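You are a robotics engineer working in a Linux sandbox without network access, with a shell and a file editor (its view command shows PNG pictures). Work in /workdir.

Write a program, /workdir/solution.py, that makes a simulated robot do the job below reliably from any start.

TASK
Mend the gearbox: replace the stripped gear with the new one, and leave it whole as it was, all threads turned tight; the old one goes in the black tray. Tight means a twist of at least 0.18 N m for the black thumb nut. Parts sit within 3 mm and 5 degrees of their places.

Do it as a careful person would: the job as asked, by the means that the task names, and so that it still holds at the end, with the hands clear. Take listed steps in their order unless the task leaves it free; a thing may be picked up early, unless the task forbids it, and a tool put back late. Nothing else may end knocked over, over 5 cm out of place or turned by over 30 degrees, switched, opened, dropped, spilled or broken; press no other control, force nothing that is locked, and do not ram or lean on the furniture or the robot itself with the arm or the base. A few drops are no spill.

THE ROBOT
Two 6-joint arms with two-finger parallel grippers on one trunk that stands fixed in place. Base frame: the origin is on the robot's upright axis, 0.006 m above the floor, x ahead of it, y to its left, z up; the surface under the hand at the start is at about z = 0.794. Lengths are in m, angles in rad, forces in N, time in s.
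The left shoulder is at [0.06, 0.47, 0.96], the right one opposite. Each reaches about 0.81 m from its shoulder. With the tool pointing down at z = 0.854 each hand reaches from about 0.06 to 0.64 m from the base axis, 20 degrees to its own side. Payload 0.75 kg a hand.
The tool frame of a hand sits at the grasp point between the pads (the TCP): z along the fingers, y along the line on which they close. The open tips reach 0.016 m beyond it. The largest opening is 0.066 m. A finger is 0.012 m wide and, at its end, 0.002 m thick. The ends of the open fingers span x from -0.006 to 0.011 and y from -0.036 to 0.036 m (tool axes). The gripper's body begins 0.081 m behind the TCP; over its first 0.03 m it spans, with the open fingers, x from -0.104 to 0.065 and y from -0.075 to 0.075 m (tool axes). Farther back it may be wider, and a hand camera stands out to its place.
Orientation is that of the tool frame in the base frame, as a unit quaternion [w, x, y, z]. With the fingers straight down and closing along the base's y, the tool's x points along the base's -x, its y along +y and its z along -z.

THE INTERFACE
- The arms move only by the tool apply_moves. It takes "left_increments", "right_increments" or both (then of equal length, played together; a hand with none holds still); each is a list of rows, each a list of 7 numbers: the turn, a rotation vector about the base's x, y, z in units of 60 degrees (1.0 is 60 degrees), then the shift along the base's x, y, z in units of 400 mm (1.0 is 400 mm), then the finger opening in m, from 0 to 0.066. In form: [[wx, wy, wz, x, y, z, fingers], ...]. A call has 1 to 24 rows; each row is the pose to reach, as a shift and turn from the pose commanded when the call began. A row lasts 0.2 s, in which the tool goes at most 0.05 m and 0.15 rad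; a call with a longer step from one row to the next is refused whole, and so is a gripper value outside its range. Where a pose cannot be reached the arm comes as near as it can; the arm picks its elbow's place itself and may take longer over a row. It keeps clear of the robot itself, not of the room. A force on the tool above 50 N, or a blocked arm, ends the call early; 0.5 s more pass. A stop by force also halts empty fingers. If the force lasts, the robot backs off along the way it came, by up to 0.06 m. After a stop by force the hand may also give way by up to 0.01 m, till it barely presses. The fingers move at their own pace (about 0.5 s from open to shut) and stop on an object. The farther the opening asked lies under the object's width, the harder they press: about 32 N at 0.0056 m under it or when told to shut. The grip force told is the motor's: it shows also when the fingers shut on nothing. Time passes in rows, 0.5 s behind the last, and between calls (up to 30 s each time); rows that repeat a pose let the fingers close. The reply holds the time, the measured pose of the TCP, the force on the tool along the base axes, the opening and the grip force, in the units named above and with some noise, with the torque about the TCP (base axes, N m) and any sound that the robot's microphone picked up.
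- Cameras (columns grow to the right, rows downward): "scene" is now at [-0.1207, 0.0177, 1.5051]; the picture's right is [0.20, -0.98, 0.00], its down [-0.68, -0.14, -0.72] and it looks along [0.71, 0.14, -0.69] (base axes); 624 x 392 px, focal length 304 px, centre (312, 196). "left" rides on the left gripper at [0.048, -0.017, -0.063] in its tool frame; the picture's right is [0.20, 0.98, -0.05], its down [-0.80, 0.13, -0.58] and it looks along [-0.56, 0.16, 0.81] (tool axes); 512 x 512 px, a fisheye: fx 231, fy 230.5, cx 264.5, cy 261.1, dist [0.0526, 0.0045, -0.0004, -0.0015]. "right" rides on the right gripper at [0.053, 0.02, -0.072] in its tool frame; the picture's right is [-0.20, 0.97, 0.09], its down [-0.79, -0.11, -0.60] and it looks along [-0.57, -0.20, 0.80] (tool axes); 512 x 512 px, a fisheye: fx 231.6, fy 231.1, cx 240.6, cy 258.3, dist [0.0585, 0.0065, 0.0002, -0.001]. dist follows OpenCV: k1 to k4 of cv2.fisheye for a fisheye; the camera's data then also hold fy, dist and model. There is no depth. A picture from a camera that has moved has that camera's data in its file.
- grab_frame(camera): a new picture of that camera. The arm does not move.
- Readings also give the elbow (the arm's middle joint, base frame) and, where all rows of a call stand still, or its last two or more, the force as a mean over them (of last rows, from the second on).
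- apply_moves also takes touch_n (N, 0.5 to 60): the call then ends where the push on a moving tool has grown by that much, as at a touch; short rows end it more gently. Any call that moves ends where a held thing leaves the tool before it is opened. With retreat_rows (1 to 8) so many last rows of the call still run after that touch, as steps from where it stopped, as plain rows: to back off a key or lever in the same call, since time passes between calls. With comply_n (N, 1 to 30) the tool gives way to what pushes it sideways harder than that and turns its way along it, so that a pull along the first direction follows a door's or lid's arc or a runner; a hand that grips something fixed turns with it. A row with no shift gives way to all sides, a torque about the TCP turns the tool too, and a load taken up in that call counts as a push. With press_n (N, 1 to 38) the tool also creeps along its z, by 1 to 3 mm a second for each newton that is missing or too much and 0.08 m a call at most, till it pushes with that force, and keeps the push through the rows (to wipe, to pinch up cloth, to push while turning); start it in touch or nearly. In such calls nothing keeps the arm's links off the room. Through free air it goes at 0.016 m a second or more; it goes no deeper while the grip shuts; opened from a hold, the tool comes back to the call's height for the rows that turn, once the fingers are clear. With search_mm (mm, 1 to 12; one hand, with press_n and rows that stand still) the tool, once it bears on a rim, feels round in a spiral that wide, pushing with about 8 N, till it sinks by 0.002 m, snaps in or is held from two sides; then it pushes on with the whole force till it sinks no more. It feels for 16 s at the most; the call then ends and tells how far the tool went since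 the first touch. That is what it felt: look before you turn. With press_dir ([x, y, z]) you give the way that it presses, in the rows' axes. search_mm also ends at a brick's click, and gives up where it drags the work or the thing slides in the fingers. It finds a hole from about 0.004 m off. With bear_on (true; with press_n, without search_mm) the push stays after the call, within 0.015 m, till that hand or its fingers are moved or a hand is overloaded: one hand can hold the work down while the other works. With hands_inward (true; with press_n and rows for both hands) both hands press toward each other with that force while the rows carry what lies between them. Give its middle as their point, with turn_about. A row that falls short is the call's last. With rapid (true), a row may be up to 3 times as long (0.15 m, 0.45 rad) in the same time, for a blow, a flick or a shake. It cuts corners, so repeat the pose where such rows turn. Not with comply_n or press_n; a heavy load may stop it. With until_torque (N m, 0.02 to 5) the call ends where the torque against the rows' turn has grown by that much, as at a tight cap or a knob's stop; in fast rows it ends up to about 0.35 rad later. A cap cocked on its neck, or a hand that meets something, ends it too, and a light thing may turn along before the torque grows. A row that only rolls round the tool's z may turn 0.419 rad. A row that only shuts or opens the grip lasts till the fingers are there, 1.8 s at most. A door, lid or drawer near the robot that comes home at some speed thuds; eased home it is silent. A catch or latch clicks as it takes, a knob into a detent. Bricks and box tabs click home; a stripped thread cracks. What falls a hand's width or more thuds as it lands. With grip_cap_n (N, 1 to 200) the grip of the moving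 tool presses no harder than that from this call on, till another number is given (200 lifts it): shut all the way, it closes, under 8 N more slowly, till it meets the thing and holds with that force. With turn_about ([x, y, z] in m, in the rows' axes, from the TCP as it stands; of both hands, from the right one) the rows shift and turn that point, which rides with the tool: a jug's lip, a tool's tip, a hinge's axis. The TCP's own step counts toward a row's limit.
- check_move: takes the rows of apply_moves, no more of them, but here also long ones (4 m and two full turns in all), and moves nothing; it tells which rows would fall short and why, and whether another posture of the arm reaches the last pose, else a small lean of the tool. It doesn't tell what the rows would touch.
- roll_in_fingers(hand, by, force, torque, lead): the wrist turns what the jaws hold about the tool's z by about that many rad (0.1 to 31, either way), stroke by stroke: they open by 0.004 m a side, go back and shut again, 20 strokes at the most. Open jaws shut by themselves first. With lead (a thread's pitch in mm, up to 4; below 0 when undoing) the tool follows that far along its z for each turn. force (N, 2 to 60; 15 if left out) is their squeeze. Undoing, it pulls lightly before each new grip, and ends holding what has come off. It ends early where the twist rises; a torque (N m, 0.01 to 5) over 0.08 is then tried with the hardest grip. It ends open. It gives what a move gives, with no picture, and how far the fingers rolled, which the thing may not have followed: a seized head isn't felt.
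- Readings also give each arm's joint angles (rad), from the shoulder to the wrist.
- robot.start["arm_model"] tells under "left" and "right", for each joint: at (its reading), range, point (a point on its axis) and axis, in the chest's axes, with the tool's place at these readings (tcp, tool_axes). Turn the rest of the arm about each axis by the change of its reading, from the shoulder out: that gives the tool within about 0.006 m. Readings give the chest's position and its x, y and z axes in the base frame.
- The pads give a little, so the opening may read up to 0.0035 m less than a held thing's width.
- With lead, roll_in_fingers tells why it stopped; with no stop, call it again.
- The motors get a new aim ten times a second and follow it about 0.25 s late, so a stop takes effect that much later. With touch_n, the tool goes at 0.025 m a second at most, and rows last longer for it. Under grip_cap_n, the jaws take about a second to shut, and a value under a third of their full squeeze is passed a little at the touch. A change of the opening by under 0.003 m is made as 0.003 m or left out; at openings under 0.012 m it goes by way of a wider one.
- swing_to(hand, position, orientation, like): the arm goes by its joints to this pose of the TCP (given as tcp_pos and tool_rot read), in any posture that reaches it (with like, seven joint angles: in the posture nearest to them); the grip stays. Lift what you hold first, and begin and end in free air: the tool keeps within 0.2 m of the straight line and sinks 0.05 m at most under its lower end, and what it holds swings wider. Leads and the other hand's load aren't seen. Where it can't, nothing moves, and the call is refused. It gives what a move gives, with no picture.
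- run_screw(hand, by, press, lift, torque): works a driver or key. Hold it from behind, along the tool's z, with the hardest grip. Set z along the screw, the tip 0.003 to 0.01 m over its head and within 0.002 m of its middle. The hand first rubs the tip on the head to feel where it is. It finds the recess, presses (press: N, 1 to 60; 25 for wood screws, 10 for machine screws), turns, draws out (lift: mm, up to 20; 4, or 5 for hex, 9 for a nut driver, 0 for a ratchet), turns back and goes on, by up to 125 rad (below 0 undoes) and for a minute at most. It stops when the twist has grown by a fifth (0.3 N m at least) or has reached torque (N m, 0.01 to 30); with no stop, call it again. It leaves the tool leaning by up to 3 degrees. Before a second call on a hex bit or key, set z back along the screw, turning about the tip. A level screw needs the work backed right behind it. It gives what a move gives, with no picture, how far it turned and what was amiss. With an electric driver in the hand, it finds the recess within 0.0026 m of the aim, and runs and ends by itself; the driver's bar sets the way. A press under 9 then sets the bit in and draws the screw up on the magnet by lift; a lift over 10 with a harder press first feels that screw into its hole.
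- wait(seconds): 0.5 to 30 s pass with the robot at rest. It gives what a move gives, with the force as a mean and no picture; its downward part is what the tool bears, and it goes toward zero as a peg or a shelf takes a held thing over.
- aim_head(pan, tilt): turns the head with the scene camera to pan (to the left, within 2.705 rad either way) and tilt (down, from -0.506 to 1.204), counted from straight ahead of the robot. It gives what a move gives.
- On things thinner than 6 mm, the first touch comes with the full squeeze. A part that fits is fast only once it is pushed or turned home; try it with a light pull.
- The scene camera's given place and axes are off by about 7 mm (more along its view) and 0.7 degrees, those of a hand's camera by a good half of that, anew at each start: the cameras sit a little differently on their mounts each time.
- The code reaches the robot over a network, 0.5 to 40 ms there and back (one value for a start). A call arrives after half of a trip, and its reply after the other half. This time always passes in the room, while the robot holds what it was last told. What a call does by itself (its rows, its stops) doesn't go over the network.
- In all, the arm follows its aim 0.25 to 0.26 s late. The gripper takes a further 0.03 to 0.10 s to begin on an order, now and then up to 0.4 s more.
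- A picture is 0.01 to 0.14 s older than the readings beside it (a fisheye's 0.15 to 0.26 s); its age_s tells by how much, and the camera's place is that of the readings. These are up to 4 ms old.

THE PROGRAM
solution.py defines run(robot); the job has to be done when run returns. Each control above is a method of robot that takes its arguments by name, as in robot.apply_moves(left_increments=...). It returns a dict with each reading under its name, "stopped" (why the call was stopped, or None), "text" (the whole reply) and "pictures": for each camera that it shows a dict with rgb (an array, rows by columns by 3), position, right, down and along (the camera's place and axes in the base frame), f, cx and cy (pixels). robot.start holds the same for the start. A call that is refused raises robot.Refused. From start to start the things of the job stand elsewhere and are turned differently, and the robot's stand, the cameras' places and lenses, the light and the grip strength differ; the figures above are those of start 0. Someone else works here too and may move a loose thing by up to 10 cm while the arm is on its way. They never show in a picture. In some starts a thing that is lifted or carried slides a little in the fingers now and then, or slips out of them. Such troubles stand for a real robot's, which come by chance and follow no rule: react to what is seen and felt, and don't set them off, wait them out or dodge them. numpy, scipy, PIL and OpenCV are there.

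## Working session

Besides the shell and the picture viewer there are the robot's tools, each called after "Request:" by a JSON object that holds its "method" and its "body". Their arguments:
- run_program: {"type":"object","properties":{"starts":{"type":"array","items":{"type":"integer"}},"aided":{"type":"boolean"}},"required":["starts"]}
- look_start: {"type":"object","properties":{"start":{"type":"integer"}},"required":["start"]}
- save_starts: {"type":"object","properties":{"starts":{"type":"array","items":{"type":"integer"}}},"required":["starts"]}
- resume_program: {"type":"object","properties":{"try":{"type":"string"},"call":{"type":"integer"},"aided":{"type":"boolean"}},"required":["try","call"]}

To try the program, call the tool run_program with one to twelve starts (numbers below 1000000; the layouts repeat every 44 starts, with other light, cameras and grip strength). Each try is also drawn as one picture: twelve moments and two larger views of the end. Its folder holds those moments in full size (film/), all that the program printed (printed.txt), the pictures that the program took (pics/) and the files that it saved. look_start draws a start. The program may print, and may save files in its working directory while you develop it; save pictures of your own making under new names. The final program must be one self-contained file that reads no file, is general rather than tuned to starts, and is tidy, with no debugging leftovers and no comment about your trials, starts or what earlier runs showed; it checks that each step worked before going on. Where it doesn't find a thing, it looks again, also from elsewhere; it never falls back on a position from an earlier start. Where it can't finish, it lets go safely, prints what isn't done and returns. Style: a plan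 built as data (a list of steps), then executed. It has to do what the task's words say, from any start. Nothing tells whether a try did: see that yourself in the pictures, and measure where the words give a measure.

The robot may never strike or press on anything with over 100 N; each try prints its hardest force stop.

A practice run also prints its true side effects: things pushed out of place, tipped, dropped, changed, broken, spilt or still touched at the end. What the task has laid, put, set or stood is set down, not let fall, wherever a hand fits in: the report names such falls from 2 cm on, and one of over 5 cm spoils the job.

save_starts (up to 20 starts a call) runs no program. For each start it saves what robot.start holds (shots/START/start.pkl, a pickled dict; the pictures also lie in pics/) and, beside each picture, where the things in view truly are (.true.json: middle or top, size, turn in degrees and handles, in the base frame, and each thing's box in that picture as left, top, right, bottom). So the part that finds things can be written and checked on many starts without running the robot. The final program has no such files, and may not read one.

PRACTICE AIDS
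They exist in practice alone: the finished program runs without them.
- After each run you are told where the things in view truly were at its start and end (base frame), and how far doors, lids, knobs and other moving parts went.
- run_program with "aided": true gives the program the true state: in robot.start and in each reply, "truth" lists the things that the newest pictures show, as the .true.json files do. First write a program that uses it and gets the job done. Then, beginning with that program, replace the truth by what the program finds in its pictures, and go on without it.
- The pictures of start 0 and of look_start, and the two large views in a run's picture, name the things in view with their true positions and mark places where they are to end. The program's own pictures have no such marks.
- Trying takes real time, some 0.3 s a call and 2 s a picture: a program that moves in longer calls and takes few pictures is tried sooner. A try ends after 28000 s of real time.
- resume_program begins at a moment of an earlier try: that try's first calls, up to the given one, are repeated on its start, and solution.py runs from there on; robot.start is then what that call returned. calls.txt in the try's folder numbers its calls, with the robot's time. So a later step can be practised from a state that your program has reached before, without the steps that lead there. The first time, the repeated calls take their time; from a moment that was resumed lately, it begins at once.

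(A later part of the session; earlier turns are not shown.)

```bash
cd /workdir && sed -n 1,620p /tmp/final.py
```

```text
"""Replaces the stripped gear of the gearbox.

Things are found by fitting models of their edges to the pictures. The same fits calibrate the arms, whose
readings are some millimetres off. PLAN, at the end, lists the steps; each checks its own result.
"""
from collections import namedtuple
from contextlib import suppress

import cv2
import numpy as np
from scipy import ndimage
from scipy.linalg import block_diag
from scipy.spatial import ConvexHull
from scipy.spatial.transform import Rotation

MM = 0.001
UP = np.array([0.0, 0.0, 1.0])
EDGE_NOISE = 0.7  # pixels


class Failure(Exception):
    """A step cannot be done."""


class Mishap(Exception):
    """Something went wrong that another attempt may put right."""


# ---------------------------------------------------------------- geometry

def rot(vector):
    return cv2.Rodrigues(np.asarray(vector, float))[0]


def rotvec(matrix):
    return Rotation.from_matrix(matrix).as_rotvec()


def frame(rotation=None, origin=(0, 0, 0)):
    pose = np.eye(4)
    if rotation is not None:
        pose[:3, :3] = rotation
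    pose[:3, 3] = origin
    return pose


def level(origin, yaw=0.0):
    """An upright frame."""
    return frame(rot(UP * yaw), origin)


def inv(pose):
    return frame(pose[:3, :3].T, -pose[:3, :3].T @ pose[:3, 3])


def apply(pose, points):
    return np.asarray(points, float) @ pose[:3, :3].T + pose[:3, 3]


def shifted(pose, shift):
    return frame(pose[:3, :3], pose[:3, 3] + shift)


def nudge(six):
    """The motion given by a shift and a rotation vector."""
    return frame(rot(six[3:6]), six[:3])


def gap(goal, pose):
    """Shift and turn, in outer axes, that take pose to goal."""
    return np.r_[goal[:3, 3] - pose[:3, 3], rotvec(goal[:3, :3] @ pose[:3, :3].T)]


def moved(pose, six):
    return frame(rot(six[3:]) @ pose[:3, :3], pose[:3, 3] + six[:3])


def sized(pose, size):
    """A pose within a model, for that model at the given size."""
    return frame(pose[:3, :3], pose[:3, 3] * size)


def bearing(vectors):
    return np.arctan2(vectors[..., 1], vectors[..., 0])


def yaw_of(pose):
    return bearing(pose[:3, 0])


def tilt_of(pose):
    return np.arccos(np.clip(abs(pose[2, 2]), 0, 1))


def wrap(angle):
    return (angle + np.pi) % (2 * np.pi) - np.pi


def norm(vectors):
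    return np.linalg.norm(vectors, axis=-1)


def unit(vectors):
    return vectors / np.maximum(norm(vectors), 1e-12)[..., None]


# ---------------------------------------------------------------- pictures

class View:
    """A picture with its lens model and the camera's pose as the robot reads it."""

    def __init__(self, picture):
        self.rgb = cv2.GaussianBlur(picture["rgb"].astype(np.float32), (0, 0), 0.6)
        axes = np.column_stack([picture["right"], picture["down"], picture["along"]])
        self.pose = frame(Rotation.from_matrix(axes).as_matrix(), picture["position"])
        self.focal = np.array([picture["f"], picture.get("fy", picture["f"])])
        self.centre = np.array([picture["cx"], picture["cy"]]) - 0.5
        self.fisheye = picture.get("model") == "fisheye"
        self.dist = np.r_[np.asarray(picture["dist"])[::-1], 1.0] if self.fisheye else None

    def project(self, points):
        """Pixels of points given in the camera's axes."""
        if not self.fisheye:
            return points[..., :2] / np.maximum(points[..., 2:], 1e-6) * self.focal + self.centre
        side = np.maximum(np.hypot(points[..., 0], points[..., 1]), 1e-12)
        angle = np.minimum(np.arctan2(side, points[..., 2]), 1.6)
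        bent = angle * np.polyval(self.dist, angle ** 2)
        return points[..., :2] * (bent / side)[..., None] * self.focal + self.centre

    def rays(self, pixels):
        """Unit rays, in the camera's axes, through pixels."""
        flat = (np.asarray(pixels, float) - self.centre) / self.focal
        bent = np.maximum(norm(flat), 1e-12)
        angle = np.arctan(bent)
        for _ in range(8 if self.fisheye else 0):
            angle = bent / np.polyval(self.dist, np.minimum(angle, 1.4) ** 2)
        return np.concatenate([flat * (np.sin(angle) / bent)[..., None], np.cos(angle)[..., None]], -1)

    def shows(self, pixels, margin=6):
        size = np.array(self.rgb.shape[1::-1])
        inside = np.all((pixels > margin) & (pixels < size - 1 - margin), -1)
        return inside & (norm(pixels - self.centre) < 245 - margin) if self.fisheye else inside

    def sample(self, pixels, image=None):
        """Colours at a two-dimensional array of pixels."""
        image = self.rgb if image is None else image
        return cv2.remap(image, pixels.astype(np.float32), None, cv2.INTER_LINEAR,
                         borderMode=cv2.BORDER_REPLICATE)


FAINT = ("dark", "toothed", "ivory")  # paints whose edges can be told from others only nearby


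def strength(paint, rgb):
    """How strongly colours show a paint: above 0 on it, and about 1 less beside it."""
    r, g, b = np.moveaxis(np.log(rgb + 12.0), -1, 0)
    if paint == "red":
        return 1.6 * (r - g) - 0.65
    if paint == "orange":
        return 0.9 * (r - g) + 0.6 * (r - b) - 0.7
    if paint == "green":
        return 2.5 * (g - np.maximum(r, b)) - 0.25
    if paint == "blue":
        return 2.5 * (b - np.maximum(r, g)) - 0.35
    if paint == "grey":
        return 0.75 - 3 * np.hypot(r - g, b - g)
    light = 2 * np.minimum(b, r) - r if paint == "white" else (r + g + b) / 3
    if paint == "charcoal":
        light = light + 1.5 * np.ptp([r, g, b], axis=0)
    light = light - np.percentile(light, 70)
    return light * {"white": 1, "ivory": 1, "toothed": 1.7}.get(paint, -1)


class Solid:
    """A convex piece of a model. With a paint its outline is matched; without, it only hides."""

    def __init__(self, corners, paint=None, hides=True):
        corners = np.asarray(corners, float) * MM
        hull = ConvexHull(corners)
        self.paint, self.hides, self.middle = paint, hides, corners.mean(0)
        self.radius = norm(corners - self.middle).max()
        self.planes = np.unique(hull.equations.round(8) + 0.0, axis=0)
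        pairs = [(i, j, np.delete(hull.simplices[i], k))
                 for i, row in enumerate(hull.neighbors) for k, j in enumerate(row)
                 if i < j and hull.equations[i, :3] @ hull.equations[j, :3] < 0.9999]
        self.faces = hull.equations[[(i, j) for i, j, _ in pairs]]
        self.ends = corners[[ends for _, _, ends in pairs]]

    def outline(self, eye):
        """Points and directions along the outline as seen from eye."""
        facing = self.faces @ np.r_[eye, 1.0] > 0
        ends = self.ends[facing[:, 0] != facing[:, 1]]
        spans = ends[:, 1] - ends[:, 0]
        counts = np.maximum(np.round(norm(spans) / (0.017 * norm(eye - self.middle))), 1).astype(int)
        edge = np.repeat(np.arange(len(ends)), counts)
        part = (np.arange(len(edge)) - (np.cumsum(counts) - counts)[edge] + 0.5) / counts[edge]
        return ends[edge, 0] + part[:, None] * spans[edge], unit(spans)[edge]

    def blocks(self, eye, points, beyond=1.0):
        """Which sight lines from eye to the points, stretched by the factor beyond, meet this solid."""
        rays = points - eye
        near = norm(np.cross(unit(rays), self.middle - eye)) < self.radius
        slope = rays[near] @ self.planes[:, :3].T
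        cut = -(self.planes @ np.r_[eye, 1.0]) / np.where(abs(slope) < 1e-12, 1e-12, slope)
        enter = np.where(slope < 0, cut, 0).max(1, initial=0)
        leave = np.where(slope >= 0, cut, beyond).min(1, initial=beyond)
        near[near] = leave - enter > 1e-3
        return near


def box(x0, x1, y0, y1, z0, z1, paint=None):
    return Solid([(x, y, z) for x in (x0, x1) for y in (y0, y1) for z in (z0, z1)], paint)


def disc(x, y, radius, z0, z1, paint=None, hides=True):
    count = int(np.clip(3 * radius, 12, 44))
    radius *= 2 / (1 + np.cos(np.pi / count))
    return Solid([(x + radius * np.cos(a), y + radius * np.sin(a), z)
                  for a in np.arange(count) * 2 * np.pi / count for z in (z0, z1)], paint, hides)


def scaled(pose, size):
    return pose @ np.diag([size, size, size, 1.0])


def hidden(things, points, paint=None):
    """Which points (camera axes) lie behind the things, or with a paint: in line with that paint."""
    mask = np.zeros(len(points), bool)
    for solids, pose in things:
        back = np.linalg.inv(pose)
        local = apply(back, points)
        for solid in solids:
            if solid.hides and paint in (None, solid.paint):
                mask |= solid.blocks(back[:3, 3], local, 1.0 if paint is None else 3.0)
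    return mask


def wrong_colour(view, things):
    """Whether a picture has, where the first of the things is, colours that its paints cannot give."""
    (solids, pose), usual = things[0], np.log(np.percentile(view.rgb[100:400:8, 100:400:8, 0], 70) + 12.0)
    for paint in {solid.paint for solid in solids if solid.hides}:
        inner = [0.4 * s.middle + 0.6 * s.ends[:, 0] for s in solids if s.hides and s.paint == paint]
        points = apply(pose, np.vstack(inner))
        pixels = view.project(points)
        r, g, b = np.log(view.sample(pixels[None])[0] + 12.0).T
        right = {"red": r - g > 0.45, "orange": r - g > 0.2, "green": g - r > 0.14, "black": r < usual - 0.35,
                 "ivory": (abs(r - g - 0.1) < 0.26) & (b - g < 0.2)}.get(paint, True)
        if np.mean(right | ~view.shows(pixels) | hidden(things[1:], points)) < (0.1 if paint == "black" else 0.6):
            return True
    return False


def match_outline(view, things, index, reach):
    """Pairs the visible outline points of one thing with the picture's edges within reach pixels.

    Returns the model points, the edge pixels, the outward normals, the edges' clearness and their weights.
    """
    solids, pose = things[index]
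    eye = np.linalg.inv(pose)[:3, 3]
    found = [(np.zeros((0, 3)), np.zeros((0, 2)), np.zeros((0, 2)), np.zeros(0), np.zeros(0))]
    for paint, body in sorted({(s.paint, s.hides) for s in solids if s.paint}):
        if paint in FAINT and reach > 8:
            continue
        lines = [(*s.outline(eye), s.middle) for s in solids if (s.paint, s.hides) == (paint, body)]
        points = np.vstack([line[0] for line in lines])
        seen = apply(pose, points)
        along = np.vstack([line[1] for line in lines]) @ pose[:3, :3].T
        outward = np.vstack([line[0] - line[2] for line in lines]) @ pose[:3, :3].T
        across = unit(np.cross(along, seen))
        across *= (np.sign((across * outward).sum(1)) * norm(seen) / view.focal[0])[:, None]
        keep = view.shows(view.project(seen)) & ~hidden(things, 0.995 * seen + 0.3 * across)
        if body:
            others = things[:index] + things[index + 1:]
            keep &= ~hidden(things, seen + 2.5 * across, paint)
            keep &= ~hidden(others, 0.97 * seen + 2.5 * across) & ~hidden(others, 0.97 * seen - 2.5 * across)
        if not keep.any():
            continue
        points, seen, along, across = points[keep], seen[keep], along[keep], across[keep]
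        pixels = view.project(seen)
        tangent = unit(view.project(seen + 1e-4 * along) - pixels)
        normal = tangent[:, ::-1] * [1, -1]
        normal *= np.sign((normal * (view.project(seen + across) - pixels)).sum(1))[:, None]
        offset, clear = find_edges(view, pixels, normal, tangent, paint, reach)
        weight = np.full(len(points), 4 if paint == "hole" else 1)
        found.append((points, pixels + offset[:, None] * normal, normal, clear, weight))
    return [np.concatenate(column) for column in zip(*found)]


def find_edges(view, pixels, normal, tangent, paint, reach):
    """Where the paint ends along each normal, in pixels, and how clear that edge is."""
    steps = np.arange(-reach - 4.0, reach + 4.01, 0.5)
    line = pixels[:, None] + steps[None, :, None] * normal[:, None]
    along, merge = (3, np.min) if paint == "toothed" else (1, np.mean)
    colours = merge([view.sample(line + side * tangent[:, None]) for side in range(-along, along + 1)], 0)
    value = np.log(colours + 12.0) if paint == "ivory" else strength(paint, colours)
    drop = np.roll(value, 3, 1) - np.roll(value, -3, 1)
    if paint == "ivory":  # it may be lighter or darker than what is behind it
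        drop = norm(drop) * (np.roll(strength("grey", colours), 8, 1) > -0.7)
    change = np.roll(colours, 1, 1) - np.roll(colours, -1, 1)
    score = np.minimum(drop, 0.5 + 0.3 * drop) * (1 - 0.5 * (steps / (reach + 0.5)) ** 2)
    best = np.where(abs(steps) <= reach, score, -9).argmax(1)
    rows = np.arange(len(pixels))
    slope = (change * unit(colours[rows, best - 4] - colours[rows, best + 4])[:, None]).sum(2)
    offset = steps[best]
    for _ in range(3):
        mass = np.maximum(slope[:, 1:-1], 0) ** 2 * np.exp(-0.5 * ((steps[1:-1] - offset[:, None]) / 1.2) ** 2)
        offset = (mass @ steps[1:-1] + 1e-9 * offset) / (mass.sum(1) + 1e-9)
    return offset, np.clip((drop[rows, best] - 0.08) / 0.25, 0, 1)


class Fit:
    """Finds the numbers x for which the models of scene(x) lie on the edges in their pictures.

    scene(x) gives (view, things, count) for each picture: things are (solids, pose in the camera's
    axes), and the first count of them are matched. spread is how far x is expected to be from zero.
    """

    def __init__(self, scene, spread, reaches=(10, 6, 3, 2), start=None):
        spread = np.asarray(spread, float)
        self.scene, self.x = scene, np.zeros(len(spread)) if start is None else np.array(start, float)
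        for reach in reaches:
            self.matches = [[match_outline(view, things, i, reach) for i in range(count)]
                            for view, things, count in scene(self.x)]
            clear, weight = np.hstack([match[3:] for row in self.matches for match in row])
            misses = self.misses(self.x)
            slopes = np.column_stack([(self.misses(self.x + 1e-3 * step) - misses) / 1e-3
                                      for step in np.diag(spread)])
            step = np.zeros(len(spread))
            for soft in (reach, 0.5 * reach, 0.3 * reach, 0.25 * reach, 0.25 * reach):
                trust = clear * weight / (1 + ((misses + slopes @ step) / soft) ** 2) / EDGE_NOISE ** 2
                normal = slopes.T @ (slopes * trust[:, None]) + np.eye(len(spread))
                step = -np.linalg.solve(normal, slopes.T @ (trust * misses) + self.x / spread)
            self.x = self.x + step * spread
        self.covariance = np.linalg.inv(normal) * np.outer(spread, spread)
        good = (abs(self.misses(self.x)) < 1.2) & (clear > 0.2)
        self.count, self.share = len(good), weight[good].sum() / max(weight.sum(), 20)

    def misses(self, x):
        return np.concatenate([((view.project(apply(pose, points)) - edges) * normals).sum(1)
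                               for (view, things, _), row in zip(self.scene(x), self.matches)
                               for (_, pose), (points, edges, normals, *_) in zip(things, row)])



def top_view(view, camera, centre, half, cell):
    """Points of a level grid round centre, the colours that the picture has there, and which it shows."""
    steps = np.arange(-round(half / cell), round(half / cell) + 1) * cell
    points = centre + np.stack(np.meshgrid(steps, steps, 0.0, indexing="ij"), -1)[:, :, 0]
    pixels = view.project(apply(inv(camera), points))
    return points, view.sample(pixels), view.shows(pixels)


def outside(points, half):
    """How far points lie outside an oblong, or outside a circle if its halves are equal."""
    if half[0] == half[1]:
        return norm(points[..., :2]) - half[0]
    over = abs(points[..., :2]) - half
    return norm(np.maximum(over, 0)) + np.minimum(over.max(-1), 0)


def rim(half):
    """Points round an oblong, or round a circle if its halves are equal."""
    points = np.array([(x, y, 0) for x in np.linspace(-1, 1, 7) for y in (-1, 0, 1) if y or abs(x) == 1])
    return unit(points) * half[0] if half[0] == half[1] else points * np.r_[half, 0]


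def likely_poses(view, camera, patches, centre, radius, size=1.0, screens=(), least=0.3):
    """Upright poses round centre, best first, at which a thing's patches of paint stand out.

    A patch is (paint, middle, halves), in mm. The screens are things that block the view.
    """
    span = max(np.hypot(*middle[:2]) + np.hypot(*halves) for _, middle, halves in patches) * size
    cell = np.clip(span / 20, 1, 4)
    steps = np.arange(-round(1.4 * span / cell), round(1.4 * span / cell) + 1) * cell / size
    window = np.stack(np.meshgrid(steps, steps, 0.0, indexing="ij"), -1)[:, :, 0]
    yaws = np.arange(1 if all(halves[0] == halves[1] for *_, halves in patches) else 48) * np.pi / 24
    scores, layers = 0, []
    for paint, middle, halves in patches:
        points, rgb, seen = top_view(view, camera, centre + UP * middle[2] * MM * size, radius + span * MM, cell * MM)
        seen[seen] = ~hidden(screens, apply(inv(camera), points[seen]))
        if not seen.any():
            return []
        value = np.full(seen.shape, np.nan, np.float32)
        value[seen] = np.clip(strength(paint, rgb[seen]), {"white": -0.5, "ivory": -0.5, "hole": -2}.get(paint, 0), 1.2)
        wall = 10 * (paint == "charcoal")  # a tray's wall shows beside it
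        distances = [outside(window @ rot(UP * yaw) - middle, halves) for yaw in yaws]
        masks = [(d < 0, (d > wall) & (d < wall + min(12, 1.2 * min(halves)))) for d in distances]
        contrast = [cv2.filter2D(np.nan_to_num(value), -1, inner / inner.sum() - ring / ring.sum())
                    for inner, ring in masks]
        if paint == "hole":
            ring = (masks[0][1] & (distances[0] > 1)).astype(np.uint8)
            contrast = [4 * (np.nan_to_num(value, nan=-2) - cv2.dilate(np.nan_to_num(value, nan=2), ring))]
        scores = scores + np.sqrt(np.maximum(contrast, 0)) * (norm((points - centre)[..., :2]) < radius)
        layers.append((np.pad(value, len(steps) // 2, constant_values=np.nan), masks))
    ranked = []
    for _ in range(10):
        turn, row, column = np.unravel_index(scores.argmax(), scores.shape)
        merit = scores.max()
        for value, masks in layers:
            inner, ring = (value[row:row + len(steps), column:column + len(steps)][mask] for mask in masks[turn])
            if min(np.isfinite(inner).mean(), np.isfinite(ring).mean()) > 0.4:
                merit += np.sqrt(max(np.nanpercentile(inner, 30) - np.nanpercentile(ring, 75), 0))
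        ranked.append((merit, level((*points[row, column, :2], centre[2]), yaws[turn])))
        scores[:, norm(points - points[row, column]) < 0.7 * span * MM] = 0
    return [pose for merit, pose in sorted(ranked, key=lambda pair: -pair[0]) if merit > least]


# ---------------------------------------------------------------- models (mm)

def finger(side, paint):
    """One finger, in tool axes, with its pad at y = 0."""
    blade = [(8.7, 0, 16), (-1, 0, 16), (8.7, 2.15, 16), (-1, 2, 16),
             (17.9, 21.6, -29.2), (21, 1.5, -29.2), (-17.2, 4.4, -29.2), (-15, 20, -29.2)]
    knuckle = [(x, y, z) for x, z in ((-17, -29), (18, -29), (27, -37), (30, -44), (26, -66), (-30, -66))
               for y in (4.5, 25)]
    flip = np.array([1, side, 1])
    return [Solid(blade * flip, paint), Solid(knuckle * flip)]


FINGERS = {side: finger(side, "black") for side in (1, -1)}


def fingers(mount, opening):
    """Both fingers as things in the axes of the hand's camera."""
    return [(FINGERS[side], inv(mount) @ frame(None, (0, side * opening / 2, 0))) for side in (1, -1)]


def mark(radius, z, paint):
    """A round face or bore, which hides nothing."""
    return disc(0, 0, radius, z - 0.01, z, paint, False)


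def gear(pinion, paint):
    """A wheel under a pinion."""
    return [disc(0, 0, 20.4, 0, 6, paint), disc(0, 0, pinion + 0.4, 6, 18, paint), mark(19.6, 6, "toothed"),
            mark(pinion - 0.4, 18, "toothed"), mark(2.05, 18, "hole"), mark(2.05, 0, "hole")]


def bar(x0, x1, paint):
    """A length of the rod, whose long edges are rounded."""
    section = [(4.1, 0), (4.9, 0.9), (4.9, 9.9), (4.1, 10.8)]
    return Solid([(x, side * y, z) for x in (x0, x1) for side in (1, -1) for y, z in section], paint)


def tray(height, paint):
    return [box(-48.2, 48.2, -48.2, 48.2, 0, height, paint)]


STUDS = [(-64, -19), (60, 19)]
SHAFTS = [(-38, 6), (-10, 6), (18, 6)]
BODY = [box(-89.5, 89.5, -41.5, 41.5, 9.29, 9.3, "grey"), box(-76.2, 76.2, -29.1, 29.1, 10.8, 13, "dark"),
        disc(66, -24, 4, 13, 47, "dark"), disc(-68, 23, 4, 13, 47, "dark"),
        box(-73, -55, -5, 17, 13, 45), box(41, 71, -17.3, -1.2, 13, 35),
        box(41, 71, -17.3, -15.3, 35, 39), box(41, 71, -3.2, -1.2, 35, 39),
        disc(-38, 6, 20.3, 14, 20, "blue"), disc(-38, 6, 8.3, 20, 32, "blue"),
        *[disc(x, y, 7, 13, 47, "dark") for x, y in STUDS], *[disc(x, y, 2.6, 47, 59) for x, y in STUDS],
        *[disc(x, y, 3.3, 13, 47.5) for x, y in SHAFTS[1:]]]
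COVER = [box(-76, -34, -29, 29, 2.2, 5, "red"), box(13.6, 76, -29, 29, 2.2, 5, "red"),
         box(-34, 13.6, -29, -15.8, 2.2, 5, "red"), box(-34, 13.6, 15.8, 29, 2.2, 5, "red")]
NUT = [disc(0, 0, 12.5, 4.7, 14, "black"), disc(0, 0, 7, 0, 4.7, "black"), mark(3.1, 14, "black"), mark(3.1, 0, "black")]
ROD = [bar(-46.3, 40, "orange"), bar(40, 46.3, "black"), box(-46.3, -10, 4, 5.35, 0.8, 9.9, "orange")]
BLACK_TRAY, WHITE_TRAY = tray(23, "charcoal"), tray(10, "white")


# ---------------------------------------------------------------- arms

JOINTS = [0, 1, 3, 4, 5, 6]
STIFFNESS = np.array([80.0, 80.0, 80.0, 10.0, 10.0, 10.0])  # N m per rad
JUMP = np.array([2.0, 7.0, 7.0, 7.0, 7.0, 7.0]) * 1e-3  # how far a joint slips once it breaks loose, rad
SAG = np.array([0.0, -18.0, 0.0, 0.0, -16.0, 0.0]) * 1e-3  # lag that bears the arm's weight, rad
PRESSING = 2.8  # N m at the shoulder: more than friction gives, so the hand bears on something
SQUEEZE = 60  # a limit above the grip's full force, under which the jaws shut slowly
ELBOW_LEAST = 0.35
ROLL_MOST = 2.98
LEAN_FIRST = np.array([1, 1, 1, 0.02, 0.02, 0.02])
REST = np.array([0.3, -0.65, 1.75, 0.0, 1.8, 0.0])  # folded up beside the shoulder
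WIDE = 0.066
DOWN = np.diag([-1.0, 1.0, -1.0])


def pointing_down(position, yaw):
    """A tool pose with the fingers down and the camera looking along yaw."""
    return frame(rot(UP * yaw) @ DOWN, position)


Shot = namedtuple("Shot", "view angles opening")


class Arm:
    """One arm: its kinematics, its friction and what is known about its true pose."""

    def __init__(self, robot, side, unknowns):
        self.robot, self.side = robot, side
        self.offset, self.bend, self.play = unknowns.reshape(3, 6)  # kept up to date by World
        model, chest = robot.start["arm_model"][side], np.array(robot.start["chest position"])
        self.axes = unit(np.array(model["axis"])[JOINTS])
        self.pivots = np.array(model["point"])[JOINTS] + chest
        self.zero = np.array(model["at"])[JOINTS]
        self.tool = frame(Rotation.from_matrix(np.array(model["tool_axes"]).T).as_matrix(), model["tcp"] + chest)
        self.limits = np.array(model["range"])[JOINTS].T
        self.limits[0, [2, 4]] = 0.28, 0.12  # neither elbow nor wrist is ever told to go straight
        self.shoulder = self.pivots[1]
        self.link_length = norm(self.pivots[2] - self.shoulder)  # of the upper arm and of the forearm
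        self.hand_length = norm(self.tool[:3, 3] - self.pivots[4])
        self.undoing = -np.sign(self.axes[5] @ self.tool[:3, 2])  # the way the last joint undoes a nut
        self.band = np.array([2.5, 22.0, 9.0, 4.0, 4.0, 4.0]) * 1e-3  # lag that friction causes, rad
        self.jaws, self.resting, self.flicked = WIDE, False, np.zeros(6, bool)
        self.take(robot.start)
        self.sag = SAG
        self.aim = self.solve(pointing_down(self.pose[:3, 3], 0), self.angles) - self.sag
        self.first = Shot(View(robot.start["pictures"][side]), self.angles, self.opening)
        self.bracket = self.told = inv(self.pose) @ self.first.view.pose

    def forward(self, angles):
        """The tool's pose and the Jacobian at these joint angles."""
        pose, axes, pivots = np.eye(4), [], []
        for axis, pivot, angle in zip(self.axes, self.pivots, angles - self.zero):
            axes.append(pose[:3, :3] @ axis)
            pivots.append(apply(pose, pivot))
            turn = rot(axis * angle)
            pose = pose @ frame(turn, pivot - turn @ pivot)
        pose = pose @ self.tool
        return pose, np.hstack([np.cross(axes, pose[:3, 3] - pivots), axes]).T

    def solve(self, goal, angles):
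        """Joint angles near the given ones that reach goal, or come near it with the elbow still bent."""
        for _ in range(30):
            pose, jacobian = self.forward(angles + self.offset)
            miss = gap(goal, moved(pose, self.play))
            if norm(miss) < 1e-5:
                break
            step = np.linalg.solve(jacobian.T @ jacobian + 1e-5 * np.eye(6), jacobian.T @ miss)
            if angles[2] + step[2] < ELBOW_LEAST:
                step[2] = ELBOW_LEAST - angles[2]
                rest = np.arange(6) != 2
                step[rest] = np.linalg.lstsq(jacobian[:, rest] * LEAN_FIRST[:, None],
                                             (miss - jacobian[:, 2] * step[2]) * LEAN_FIRST, rcond=None)[0]
            angles = angles + step * min(1.0, 0.4 / max(abs(step).max(), 1e-9))
            if norm(step) < 1e-5:
                break
        return angles

    def take(self, reply):
        """Takes in the readings of a reply."""
        self.reply = reply
        position = np.array(reply[self.side + "_tcp_pos"])
        angles = np.array(reply[self.side + "_joint angles"])[JOINTS]
        pose, jacobian = self.forward(angles)
        self.angles = angles + np.linalg.pinv(jacobian[:3]) @ (position - pose[:3, 3])
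        self.jacobian = jacobian
        self.opening = reply[self.side + "_opening"]
        wrench = np.r_[reply[self.side + "_contact_force"], reply[self.side + "_moment"]]
        self.twist, self.strain = wrench[5], wrench @ jacobian[:, 1] * np.sign(jacobian[2, 1])

    def pose_at(self, angles):
        """The best knowledge of the tool's true pose at these readings."""
        return moved(self.forward(angles + self.offset)[0], self.play)

    @property
    def pose(self):
        return self.pose_at(self.angles)

    @property
    def mount(self):
        """The camera's true pose in the tool's axes."""
        return nudge(self.bend) @ self.bracket

    @property
    def lag(self):
        return self.aim - self.angles

    def follow(self, path, retreat=True, shut_rows=0, **options):
        """Commands a list of joint angles, in as many rows and calls as that takes. Blocked, it backs off."""
        rows = [self.aim]
        for angles in np.clip(path, *(self.limits - self.sag)):
            change = angles - rows[-1]
            six = self.forward(rows[-1] + change / 2)[1] @ change
            count = int(max(norm(six[:3]) / 0.044, norm(six[3:]) / (0.135 if change[:5].any() else 0.4))) + 1
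            rows += list(np.linspace(rows[-1], angles, count + 1)[1:])
        self.aim, self.flicked = rows[-1], np.zeros(6, bool)
        poses = [self.forward(row + self.sag)[0] for row in rows]
        for first in range(0, len(rows) - 1, 24):
            steps = [gap(pose, poses[first]) for pose in poses[first + 1:first + 25]]
            steps = [np.r_[step[3:] / np.radians(60), step[:3] / 0.4, self.jaws * (row >= shut_rows)].tolist()
                     for row, step in enumerate(steps, first)]
            self.take(self.robot.apply_moves(**{self.side + "_increments": steps}, **options))
            why = self.reply["stopped"] or "out of reach" in self.reply["text"] and "a place is out of reach"
            if why:
                self.aim = self.angles - self.sag
                if retreat and "left the tool" not in why:
                    self.follow(rows[norm(rows - self.angles).argmin()::-1][:4], retreat=False)
                raise Mishap(why)

    def relax(self, lag=None):
        """In free air, a lag beyond friction, or beyond the given one, counts as sag."""
        excess = self.lag - (np.clip(self.lag, -self.band, self.band) if lag is None else lag)
        self.aim, self.sag = self.aim - excess, self.sag + excess

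    def go(self, *goals, pace=0.03, **options):
        """Moves through free air along straight lines, leading each joint by its friction."""
        angles, lag, path = self.angles, self.lag, []
        for goal in goals:
            end = self.solve(goal, angles)
            roll = np.clip(wrap(end[5]), -ROLL_MOST, ROLL_MOST)
            origin = self.pose_at(angles)
            six = gap(self.pose_at(np.r_[end[:5], angles[5]]), origin)
            count = int(max(norm(six[:3]) / pace, norm(six[3:]) / 0.12)) + 1
            straight = angles
            for k, turned in enumerate(np.linspace(angles[5], roll, count + 1)[1:], 1):
                straight = self.solve(moved(origin, six * k / count), straight)
                ahead = np.r_[straight[:5], turned]
                lag = np.clip(lag + 4 * (ahead - angles) * self.band / JUMP, -self.band, self.band)
                angles = ahead
                path.append(angles + lag)
        self.follow(path, **options)
        if self.strain < PRESSING:
            self.relax()

    def swing(self, *postures):
        """Moves through free air joint by joint."""
```

```bash
cd /workdir && sed -n 620,1080p /tmp/final.py
```

```text
        """Moves through free air joint by joint."""
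        self.play[:] = 0
        self.follow(postures)
        self.relax()

    def rest(self):
        """Folds the arm and swings it out of the way."""
        if not self.resting:
            self.swing(np.r_[self.angles[0], REST[1:5], self.angles[5]], REST)
            self.resting = True

    def unfold(self, goal):
        """Swings the resting arm towards goal and unfolds it to there."""
        if self.resting:
            way = goal[:3, 3] - self.shoulder
            waist = self.axes[0, 2] * np.arctan2(way[1], way[0])
            end = self.solve(goal, np.array([waist, 0.7, 1.0, 0.0, 1.4, 0.0]))
            end[5] = np.clip(wrap(end[5]), -ROLL_MOST, ROLL_MOST)
            self.resting = False
            self.swing(np.r_[waist, REST[1:5], end[5]], end)

    def roll(self, angle):
        """Turns the last joint alone to this angle."""
        self.follow([np.r_[self.aim[:5], angle]])

    def push(self, force):
        """Bears down with about this many newtons beyond friction; below zero it pulls up."""
        aim = self.aim.copy()
        aim[1] = self.angles[1] + np.sign(force) * self.band[1] - force * self.jacobian[2, 1] / STIFFNESS[1]
        self.follow([aim] * 2)

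    def land(self, lowest, firmness=1.0):
        """Sinks till something bears the hand (True) or the tool is down at the height lowest (False)."""
        force = 1.2
        while self.pose[2, 3] > lowest:
            height = self.pose[2, 3]
            self.push(force)
            still = height - self.pose[2, 3] < 0.8 * MM
            if self.strain > PRESSING * (firmness + 0.4 * (not still)) or force > 6:
                return True
            force = force + 0.9 if still else 1.2
        return False

    def wiggle(self, width, twist=0.0):
        """Circles the wrist, wider and then narrower again, so that a held part finds its way."""
        phases = np.arange(1, 24)
        sizes = np.sin(np.pi * phases / 23) ** 0.6
        self.follow([self.aim + size * np.array([0, 0, 0, width * np.cos(1.1 * phase), width * np.sin(1.1 * phase),
                                                 twist * np.sin(1.9 * phase)]) for phase, size in zip(phases, sizes)])

    def upright(self, position):
        """The pose at position with the fingers straight down and the wrist turned as it is."""
        return pointing_down(position, yaw_of(self.pose) + np.pi)

    def trim(self, goal, tolerance, point=(0, 0, 0), length=0.0, height=None):
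        """Brings a point of the tool over its goal with the wrist alone, which has the least friction.

        The tolerance also holds this length away from the point. With a height, it gives up once the hand
        is that far above or below the goal; without, it allows for the arc on which the hand will land.
        """
        for tolerance in tolerance * np.linspace(0.95, 1.7, 12):
            lever = self.pose[:3, :3] @ point
            slopes = self.jacobian[:3] + np.cross(self.jacobian[3:].T, lever).T
            miss = apply(goal, point) - apply(self.pose, point)
            if height is None:
                miss -= slopes[:, 1] * miss[2] / slopes[2, 1]
            elif abs(miss[2]) > height:
                break
            miss[2], slopes[2] = length * gap(goal, self.pose)[5], max(length, MM) * self.jacobian[5]
            if norm(miss) < tolerance:
                return True
            need = np.r_[0, 0, 0, np.linalg.solve(slopes[:, 3:], miss)]
            active = abs(need) * norm(slopes.T) > 0.55 * tolerance
            self.relax(np.where(active & self.flicked, 0.6 * need, self.lag))
            end = self.angles + np.where(active, need, self.lag)
            if not self.flicked.any():
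                end[1] = self.angles[1]  # a strained shoulder would creep while the wrist shakes
            away = end - active * 0.025
            self.follow([away, away, end, end])
            self.relax(self.lag * [0.5, 1, 0.5, 1, 1, 1])
            self.flicked = active
        return False

    def reach(self, goal, tolerance=0.6 * MM, height=1.2 * MM, **trim):
        """Moves to goal and corrects what friction leaves; False if something is in the way."""
        sags, places = [], []
        for lax in np.linspace(1, 2, 8):
            sags.append(self.sag)
            self.go(goal, pace=0.012)
            miss = gap(goal, self.pose)
            if abs(miss[2]) < height * lax and norm(miss[:2]) < 2.5 * MM * lax:
                if self.trim(goal, tolerance * lax, height=height * lax + MM, **trim):
                    break
                continue
            places.append(miss[:3])
            stuck = len(places) > 2 and np.ptp(places[-3:] @ unit(miss[:3])) < 0.1 * norm(miss[:3]) > 0.3 * MM
            stuck &= miss[2] < height * lax  # nothing is in the way upward
            if stuck or self.strain > 1.5 * PRESSING and miss[2] < -height:
                self.ease(sags[-3 if stuck else -1])
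                return False
        return True

    def ease(self, sag):
        """Stops pressing: what was counted as sag since it had this value was an obstacle."""
        self.relax(self.lag + self.sag - sag)
        self.follow([self.angles] * 2)

    def grip(self, opening, force=SQUEEZE, pressing=False):
        """Works the jaws; unless it is to keep pressing, with the arm unstrained, so that the hand stays put."""
        aim = self.aim if pressing else self.angles
        if opening and not self.jaws:
            self.follow([aim] * 2)
        self.jaws = opening
        self.follow([aim] * 4, grip_cap_n=force)
        for _ in range(3):
            if abs(self.opening - opening) > 2 * MM and self.reply[self.side + "_grip_force"] < 5:
                self.take(self.robot.wait(seconds=0.5))

    def snap(self):
        """A picture of the hand's camera with the readings that go with it, taken at rest."""
        self.take(self.robot.wait(seconds=0.5))
        return Shot(View(self.robot.grab_frame(camera=self.side)["pictures"][self.side]), self.angles, self.opening)

    def calibrate(self, shots):
        """Finds where the camera truly sits from the fingers' outlines."""
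        fit = Fit(lambda x: [(shot.view, fingers(moved(self.told, x), shot.opening), 2) for shot in shots],
                  [4 * MM] * 3 + [0.002] * 3, (45, 30, 16, 8, 4, 2, 2))
        if fit.share < 0.5:
            raise Failure(f"the {self.side} camera does not show the fingers")
        self.bracket = moved(self.told, fit.x)


# ---------------------------------------------------------------- what is where

PLAY = np.repeat([0.4 * MM, 0.004], 3)  # how far a free hand strays from its calibrated pose
STRAIN = np.repeat([1.5 * MM, 0.02], 3)  # the same for a hand that touches the gearbox
SLIDE = np.array([3 * MM, 3 * MM, 0, 0.04])  # how far a touch may move the gearbox
SWING = 0.1  # how far a nut may take it round
ADRIFT = np.array([0.05, 0.05, 0, 1.5])  # how far it may be off when it is sought
CLOSE, NEAR, FAR = (3, 2, 2), (7, 4, 2, 2), (22, 14, 9, 5, 3, 2)  # pixels within which edges are sought, round by round
THREADED = np.array([0.4 * MM, 0.4 * MM, 3 * MM, 0.01, 0.01, 1e-4])  # how far a part may be off on a stud or shaft
TUMBLED = np.array([4 * MM, 4 * MM, 5 * MM, 0.15, 0.15, 0.15])  # how far a guess at a fallen part may be off
RICH = 0.15  # how much an attitude is favoured for showing more edges
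WORK_MIDDLE, WORK_RADIUS = (0.45, 0.0), 0.45  # the stretch of bench that the arms reach
FAIR, GOOD, SURE = 0.42, 0.6, 0.7  # the share of an outline that shows a thing: where expected, nearby, anywhere
BULK = [(0, (89, 41), 13), (0, (76, 31), 66), (89, (13, 15), 46)]  # the gearbox as blocks: x, halves, top
BASE_PATCH = ("grey", (0, 0, 10), (89, 41))
CLOSED_PATCHES = [BASE_PATCH, ("red", (0, 0, 52), (76, 29)), *[("black", (*stud, 64), (12, 12)) for stud in STUDS]]
OPEN_PATCHES = [BASE_PATCH, ("blue", (*SHAFTS[0], 22), (20, 20))]


class Part:
    """A loose thing. Its holder is None on the table, the world in the gearbox, or an arm."""

    def __init__(self, name, solids, patches, height, seat=(0, 0, 0), free=0, grip=(0, 0, 0), width=0, slack=None):
        self.name, self.solids, self.patches = name, solids, patches
        self.half, self.height = np.array(patches[0][2]) * MM, height * MM
        self.round = self.half[0] == self.half[1]
        self.seat = level(np.array(seat) * MM)
        self.free = free * MM  # the lift that frees it from its seat
        self.grip, self.neck = np.array(grip) * MM, width * MM  # where the fingertips go, and how far apart
        self.slack = slack  # how loosely it sits in its seat
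        self.doubt = slack if name == "rod" else np.maximum(slack or 0, THREADED)  # how far it may be off there
        self.holder, self.local = None, None
        self.booked = None  # the place on the table that is kept for it
        self.upset = 0.0  # how far it has toppled: about its y if it is round, else about its x
        self.waist = solids[0].middle * UP
        self.corners = np.vstack([solid.ends[:, 0] for solid in solids] + [solid.ends[:, 1] for solid in solids])

    @property
    def width(self):
        """Its width between the fingers; once toppled, it is taken by its waist."""
        return 2 * self.half[1] if self.upset else self.neck

    def lay(self, pose):
        """Notes that it lies loose at this pose."""
        axis = pose[:3, 2 if self.round else 0]
        tilt = np.arccos(axis[2]) if self.round else -np.arcsin(axis[2])
        turn = rot(UP * bearing(axis)) @ rot((0, tilt * (abs(tilt) > 0.08), 0))
        if self.height < self.half[1] / 4 and tilt_of(pose) > 0.08:
            turn = pose[:3, :3]
        self.holder, self.local = None, frame(turn, apply(pose, self.waist) - turn @ self.waist)
        self.upset = tilt * (self.round and tilt > 0.3)

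    def lowest(self, pose, size):
        return apply(pose, self.corners * size)[:, 2].min()

    def resting(self, attitude, size):
        """Its pose when it touches the plane z = 0 in this attitude."""
        return frame(attitude, -UP * self.lowest(frame(attitude), size) * (attitude is not None))

    def attitudes(self, pose):
        """Ways in which the part may lie, with its waist where that of pose is."""
        if self.round:
            turns = [rot(UP * yaw) @ rot((0, tilt, 0)) for tilt in np.linspace(0, np.pi, 5)
                     for yaw in np.arange(10 if np.sin(tilt) > 0.1 else 1) * np.pi / 5]
        else:
            turns = [rot(UP * (yaw_of(pose) + flip)) @ rot((roll, pitch, 0))
                     for roll in (0, -0.4, 0.4, -0.8, 0.8) for pitch in (0, -0.3, 0.3) for flip in (0, np.pi)]
        return [frame(turn, apply(pose, self.waist) - turn @ self.waist) for turn in turns]


def gear_part(name, paint, pinion, seat):
    patches = [(paint, (0, 0, 6), (20, 20)), ("hole", (0, 0, 18), (2.3, 2.3))]
    return Part(name, gear(pinion, paint), patches, 18, seat, 46 - seat[2], (0, 0, 9), 2 * pinion)


class World:
    """The gearbox's pose and size and the arms' errors, estimated together, and where the parts are."""

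    def __init__(self, robot):
        self.state = np.r_[0.4, 0.0, 0.8, 0.0, 1.0, np.zeros(36)]
        self.covariance = np.diag(np.r_[0.02, 0.02, 0.015, 0.1, 0.05, np.zeros(36)] ** 2)
        self.slots = {}
        for side, first in (("left", 5), ("right", 23)):
            arm = Arm(robot, side, self.state[first:first + 18])
            self.slots[arm] = np.arange(first, first + 18)
            offsets = np.linalg.inv(np.eye(6) / 0.06 ** 2 + arm.jacobian[:3].T @ arm.jacobian[:3] / 0.006 ** 2)
            self.covariance[first:first + 12, first:first + 12] = block_diag(
                offsets, np.diag(np.repeat([0.6 * MM, 0.008], 3) ** 2))
        self.arms = list(self.slots)
        self.nuts = [Part(f"{name} nut", NUT, [("black", (0, 0, 11), (12.5, 12.5))], 14, (*stud, 52), 7, (0, 0, 5.5), 25)
                     for name, stud in zip(("first", "second"), STUDS)]
        self.cover = Part("cover", COVER, [("red", (0, 0, 5), (76, 29))], 5, (0, 0, 47), 12, (0, 0, -2.5), 58,
                          [0.7 * MM, 0.7 * MM, 0.1 * MM, 0.002, 0.002, 0.01])
        self.rod = Part("rod", ROD, [("orange", (-3, 0, 9), (46, 5)), ("black", (43, 0, 9), (3, 5))], 11,
                        (55.5, -9.6, 35), 11, (27, 0, 3), 10, [3 * MM, 0.5 * MM, 0.2 * MM, 0.01, 0.01, 0.02])
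        self.green = gear_part("green gear", "green", 9.95, (*SHAFTS[2], 28))
        self.old = gear_part("stripped gear", "ivory", 7.9, (*SHAFTS[1], 21))
        self.new = gear_part("new gear", "ivory", 7.9, (*SHAFTS[1], 21))
        self.bin = Part("black tray", BLACK_TRAY, [("charcoal", (0, 0, 18), (48.5, 48.4))], 23)
        self.spares = Part("white tray", WHITE_TRAY, [("white", (0, 0, 7), (48.5, 48.4))], 10)
        self.case = Part("gearbox", BODY, CLOSED_PATCHES, 52, grip=(0, 0, 43), width=58)
        for part in (self.case, *self.nuts, self.cover, self.rod, self.green, self.old):
            part.holder, part.local = self, part.seat
        self.trays = [self.bin, self.spares]
        self.parts = [*self.nuts, self.cover, self.rod, self.green, self.old, self.new]

    @property
    def box(self):
        return level(self.state[:3], self.state[3])

    @property
    def table(self):
        return self.state[2]

    @property
    def size(self):
        return self.state[4]

    def nearest(self, position):
        return min(self.arms, key=lambda arm: norm(arm.shoulder - position))

    def scale(self, part):
        return 1.0 if part in self.trays else self.size

    def seat(self, part):
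        return self.box @ sized(part.seat, self.size)

    def pose(self, part):
        if part.holder is self:
            return self.box @ sized(part.local, self.size)
        return part.holder.pose @ part.local if part.holder else part.local

    def assign(self, part, holder, pose=None):
        """Notes what holds a part, and its pose if that is new."""
        pose = self.pose(part) if pose is None else pose
        if holder is self:
            pose = sized(inv(self.box) @ pose, 1 / self.size)
        elif holder:
            pose = inv(holder.pose) @ pose
        part.holder, part.local = holder, pose

    def room(self, points, ignore=()):
        """How far points are from the gearbox and from the things on the table."""
        blocks = [(part.local, part.half * self.scale(part) / self.size, part.height) for part in self.parts + self.trays
                  if part.holder is None and part.local is not None and part not in ignore]
        blocks += [(part.booked, part.half, 0) for part in self.parts if part.booked is not None and part not in ignore]
        if self not in ignore:
            blocks += [(self.box @ level((x * MM * self.size, 0, 0)), np.array(half) * MM, top * MM)
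                       for x, half, top in BULK]
        room = np.full(points.shape[:-1], 1.0)
        for pose, half, top in blocks:
            local = apply(inv(pose), points)
            room = np.minimum(room, np.maximum(outside(local, half * self.size), local[..., 2] - top * self.size))
        return room

    def nooks(self, points):
        """How far points are from the single pieces of the gearbox."""
        room = np.full(points.shape[:-1], 1.0)
        for part in [part for part in (self.case, *self.parts) if part.holder is self]:
            local = apply(inv(self.pose(part)), points) / self.size
            for solid in part.solids:
                room = np.minimum(room, (local @ solid.planes[:, :3].T + solid.planes[:, 3]).max(-1))
        return room

    def suggest(self, view, part):
        """Poses, best first, at which an overview seems to show a part."""
        pieces = [(part.solids, np.eye(4))]
        if part is self.case:
            pieces += [(p.solids, p.local) for p in (self.cover, self.rod) if p.holder is self]
        guesses = likely_poses(view, view.pose, self.patches(part), np.r_[WORK_MIDDLE, self.table], WORK_RADIUS,
                               self.scale(part))
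        guesses = [guess for guess in guesses if self.vacant(part, guess)]
        ranked = []
        for rank, guess in enumerate(guesses[:6]):
            for flip in (0, np.pi)[:len(pieces)]:
                def pose(x, origin=guess @ level((0, 0, 0), flip)):
                    return origin @ level((x[0], x[1], 0), x[2])

                def scene(x):
                    whole = scaled(inv(view.pose) @ pose(x), self.scale(part) + x[3])
                    return [(view, [(solids, whole @ local) for solids, local in pieces], len(pieces))]

                fit = Fit(scene, [0.01, 0.01, 0.15, 0.04], (9, 7, 5, 3, 2) if part is self.case else (5, 3, 2))
                remote = max(norm((guess - self.box)[:2, 3]) - 0.25, 0)
                ranked.append((fit.share - 0.15 * np.sqrt(rank) - remote, pose(fit.x)))
        return [pose for _, pose in sorted(ranked, key=lambda pair: -pair[0])]

    def patches(self, part):
        return OPEN_PATCHES if part is self.case and self.cover.holder is not self else part.patches

    def vacant(self, part, pose):
        """Whether no other thing that could be taken for this part is known to be at pose."""
        if part is self.case:
            return True
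        if part in self.trays:
            return self.room(pose[:3, 3], (part, *self.parts)) > 0.03
        return all(norm((self.pose(other) - pose)[:3, 3]) > 1.4 * part.half[1] for other in self.parts
                   if other is not part and other.patches == part.patches and other.local is not None)

    def loosen(self, spread=SLIDE, pivot=None):
        """Allows for the gearbox having moved, and for its having swung round a pivot."""
        self.covariance[:4, :4] += np.diag(spread ** 2)
        if pivot is not None:
            swing = SWING * np.r_[np.cross(UP, self.state[:3] - pivot), 1]
            self.covariance[:4, :4] += np.outer(swing, swing)

    def fit_box(self, arm, shot, reaches, guess=None):
        """Fits the gearbox and the arm's errors to a hand picture, without taking the result over."""
        known, before = np.r_[:5, self.slots[arm]], self.state.copy()
        whiten = np.linalg.inv(np.linalg.cholesky(self.covariance[np.ix_(known, known)]))
        gain = self.covariance[:, known] @ whiten.T
        matched = [p for p in self.parts if p.holder is self and p not in self.nuts]
        loose = [p for p in matched if p.slack]
        matched = loose if self.cover in matched else matched
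        others = [p for p in self.parts if (p.holder in (self, arm) or p is self.cover) and p not in matched]

        def scene(x):
            self.state[:] = before + gain @ x[:len(known)]
            eye = inv(arm.pose_at(shot.angles) @ arm.mount)
            moves = dict(zip(loose, map(nudge, x[len(known):].reshape(-1, 6))))
            things = [(BODY, scaled(eye @ self.box, self.size))]
            things += [(p.solids, scaled(eye @ self.pose(p) @ moves.get(p, np.eye(4)), self.size))
                       for p in matched + others]
            things += fingers(arm.mount, shot.opening)
            self.state[:] = before
            return [(shot.view, things, 1 + len(matched))]

        spread = np.concatenate([np.ones(len(known)), *[p.slack for p in loose]])
        start = np.zeros(len(spread))
        if guess is not None:
            start[:len(known)] = whiten[:, :4] @ gap(guess, self.box)[[0, 1, 2, 5]]
        fit = Fit(scene, spread, reaches, start)
        fit.gain, fit.surprise = gain, norm(fit.x[:len(known)])
        return fit

    def track(self, arm, shot, play=PLAY, search=False):
        """Updates all that a hand picture of the gearbox tells; False if it does not show it there."""
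        slots = self.slots[arm]
        arm.play[:] = self.covariance[slots[12:]] = self.covariance[:, slots[12:]] = 0
        self.covariance[slots, slots] += np.r_[np.full(6, 2e-4), np.zeros(6), play] ** 2
        before = self.covariance.copy()
        self.loosen(ADRIFT * search)
        fits = [self.fit_box(arm, shot, NEAR)]
        if search:
            guesses = self.guesses(arm, shot, self.case, self.box[:3, 3])[:1]
            guesses += [guess @ level((0, 0, 0), np.pi) for guess in guesses]
            fits += [self.fit_box(arm, shot, FAR, guess) for guess in guesses]
        elif fits[0].count > 60:
            sway = self.covariance[:4, 3] / np.sqrt(self.covariance[3, 3])
            for times in (0, 1, -1, 2, -2, 3, -3) if sway[3] > SWING else (0,):
                if fits[-1].share < 0.75:
                    guess = self.state[:4] + times * sway
                    fits.append(self.fit_box(arm, shot, FAR, level(guess[:3], guess[3])))
        fit = max(fits, key=lambda fit: fit.share - 0.005 * fit.surprise)
        if fit.share < (GOOD if search or fit.surprise > 4 else FAIR) or fit.surprise > 12 or search and fit.count < 100:
            self.covariance = before
            return False
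        count = fit.gain.shape[1]
        self.state += fit.gain @ fit.x[:count]
        self.covariance -= fit.gain @ (np.eye(count) - fit.covariance[:count, :count]) @ fit.gain.T
        return True

    def screens(self, arm, shot, part):
        """The things that may hide a part in a hand picture."""
        eye = inv(arm.pose_at(shot.angles) @ arm.mount)
        holders = [arm] if part is self.case else [arm, self]
        return [(p.solids, scaled(eye @ self.pose(p), self.size)) for p in (self.case, *self.parts)
                if p.holder in holders and p is not part] + fingers(arm.mount, shot.opening)

    def guesses(self, arm, shot, part, centre, radius=0.13):
        """Poses round centre, best first, at which a hand picture seems to show a part."""
        camera, screens = arm.pose_at(shot.angles) @ arm.mount, self.screens(arm, shot, part)

        def visible(pose):
            points = apply(inv(camera) @ pose, rim(part.half) + UP * part.height / 2)
            return np.mean(shot.view.shows(shot.view.project(points)) & ~hidden(screens, points)) > 0.6

        poses = likely_poses(shot.view, camera, self.patches(part), centre, radius, self.scale(part), screens,
                             1.2 if part in self.trays else 0.3)
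        return [pose for pose in poses if self.vacant(part, pose) and visible(pose)]

    def locate(self, arm, shots, part, guesses, spread, reaches=NEAR, enough=0.88):
        """How well hand pictures show a part near the best of the guesses, and its pose there."""
        sights = [(shot.view, inv(arm.pose_at(shot.angles) @ arm.mount), self.screens(arm, shot, part)) for shot in shots]
        tumbled, finds = spread is TUMBLED, [(0.0, 0.0, None)]
        girth = 0.1 if part is self.rod and not tumbled else 1e-6  # how much wider its shadow may make it look
        spread = np.r_[spread, girth, np.full(3 * len(shots) - 3, 0.5 * MM)]
        for guess in guesses:
            pivot = guess @ level(part.grip) if part.holder else level(apply(guess, part.waist))

            def pose(x, guess=guess, pivot=pivot):
                return pivot @ nudge(x) @ inv(pivot) @ guess

            def scene(x):
                strays, seeming = np.r_[0, 0, 0, x[7:]].reshape(-1, 3), pose(x) * [1, 1 + x[6], 1, 1]
                return [(view, [(part.solids, scaled(eye @ shifted(seeming, stray), self.scale(part))), *screens], 1)
                        for (view, eye, screens), stray in zip(sights, strays)]

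            fit = Fit(scene, spread, reaches)
            share = fit.share + 0.1 * (part in (self.green, self.old, self.new))  # teeth blur their edges
            share -= 3 * max(abs(fit.x[6]) - 0.15, 0)
            if part.holder is None:
                share -= 0.3 * np.mean([wrong_colour(view, things) for view, things, _ in scene(fit.x)])
            merit = RICH * np.log(fit.count + 1) - 0.1 * self.afloat(part, pose(fit.x)) if tumbled else 0
            finds.append((share + merit, share, pose(fit.x)))
            if share > enough:
                break
        return max(finds, key=lambda find: find[0])[1:]

    def rummage(self, arm, shot, part, centre):
        """Where round centre a hand picture shows a part lying anyhow, best first; for each place, its likely poses."""
        eye, finds = (arm.pose_at(shot.angles) @ arm.mount)[:3, 3], []
        for height in (0.002, 0.025, 0.05):
            guesses = self.guesses(arm, shot, part, np.r_[centre[:2], self.table + height], 0.16)
            for guess in [g for g in guesses if height < 0.01 or self.over_box(g[:3, 3])][:4]:
                ray, poses = apply(guess, part.waist) - eye, part.attitudes(guess)
                drops = [part.lowest(pose, self.size) - guess[2, 3] for pose in poses]
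                poses = [shifted(pose, -ray * drop / ray[2]) for pose, drop in zip(poses, drops)]
                finds.append((*self.locate(arm, [shot], part, poses, TUMBLED, (8, 5, 2), 1.1), poses))
        finds = sorted([find for find in finds if find[0] > FAIR], key=lambda find: -find[0])
        return [[guess for _, other, poses in finds if norm((other - pose)[:2, 3]) < 0.03 for guess in (other, *poses)]
                for share, pose, _ in finds if share > GOOD and self.vacant(part, pose)]

    def afloat(self, part, pose):
        """From 0 to 1: how clearly a part at pose would be off the table with nothing else to bear it."""
        if self.room(pose[:3, 3], (part,)) < part.half[0]:
            return 0.5
        return min(abs(part.lowest(pose, self.size) - self.table) / (4 * MM), 1)
```

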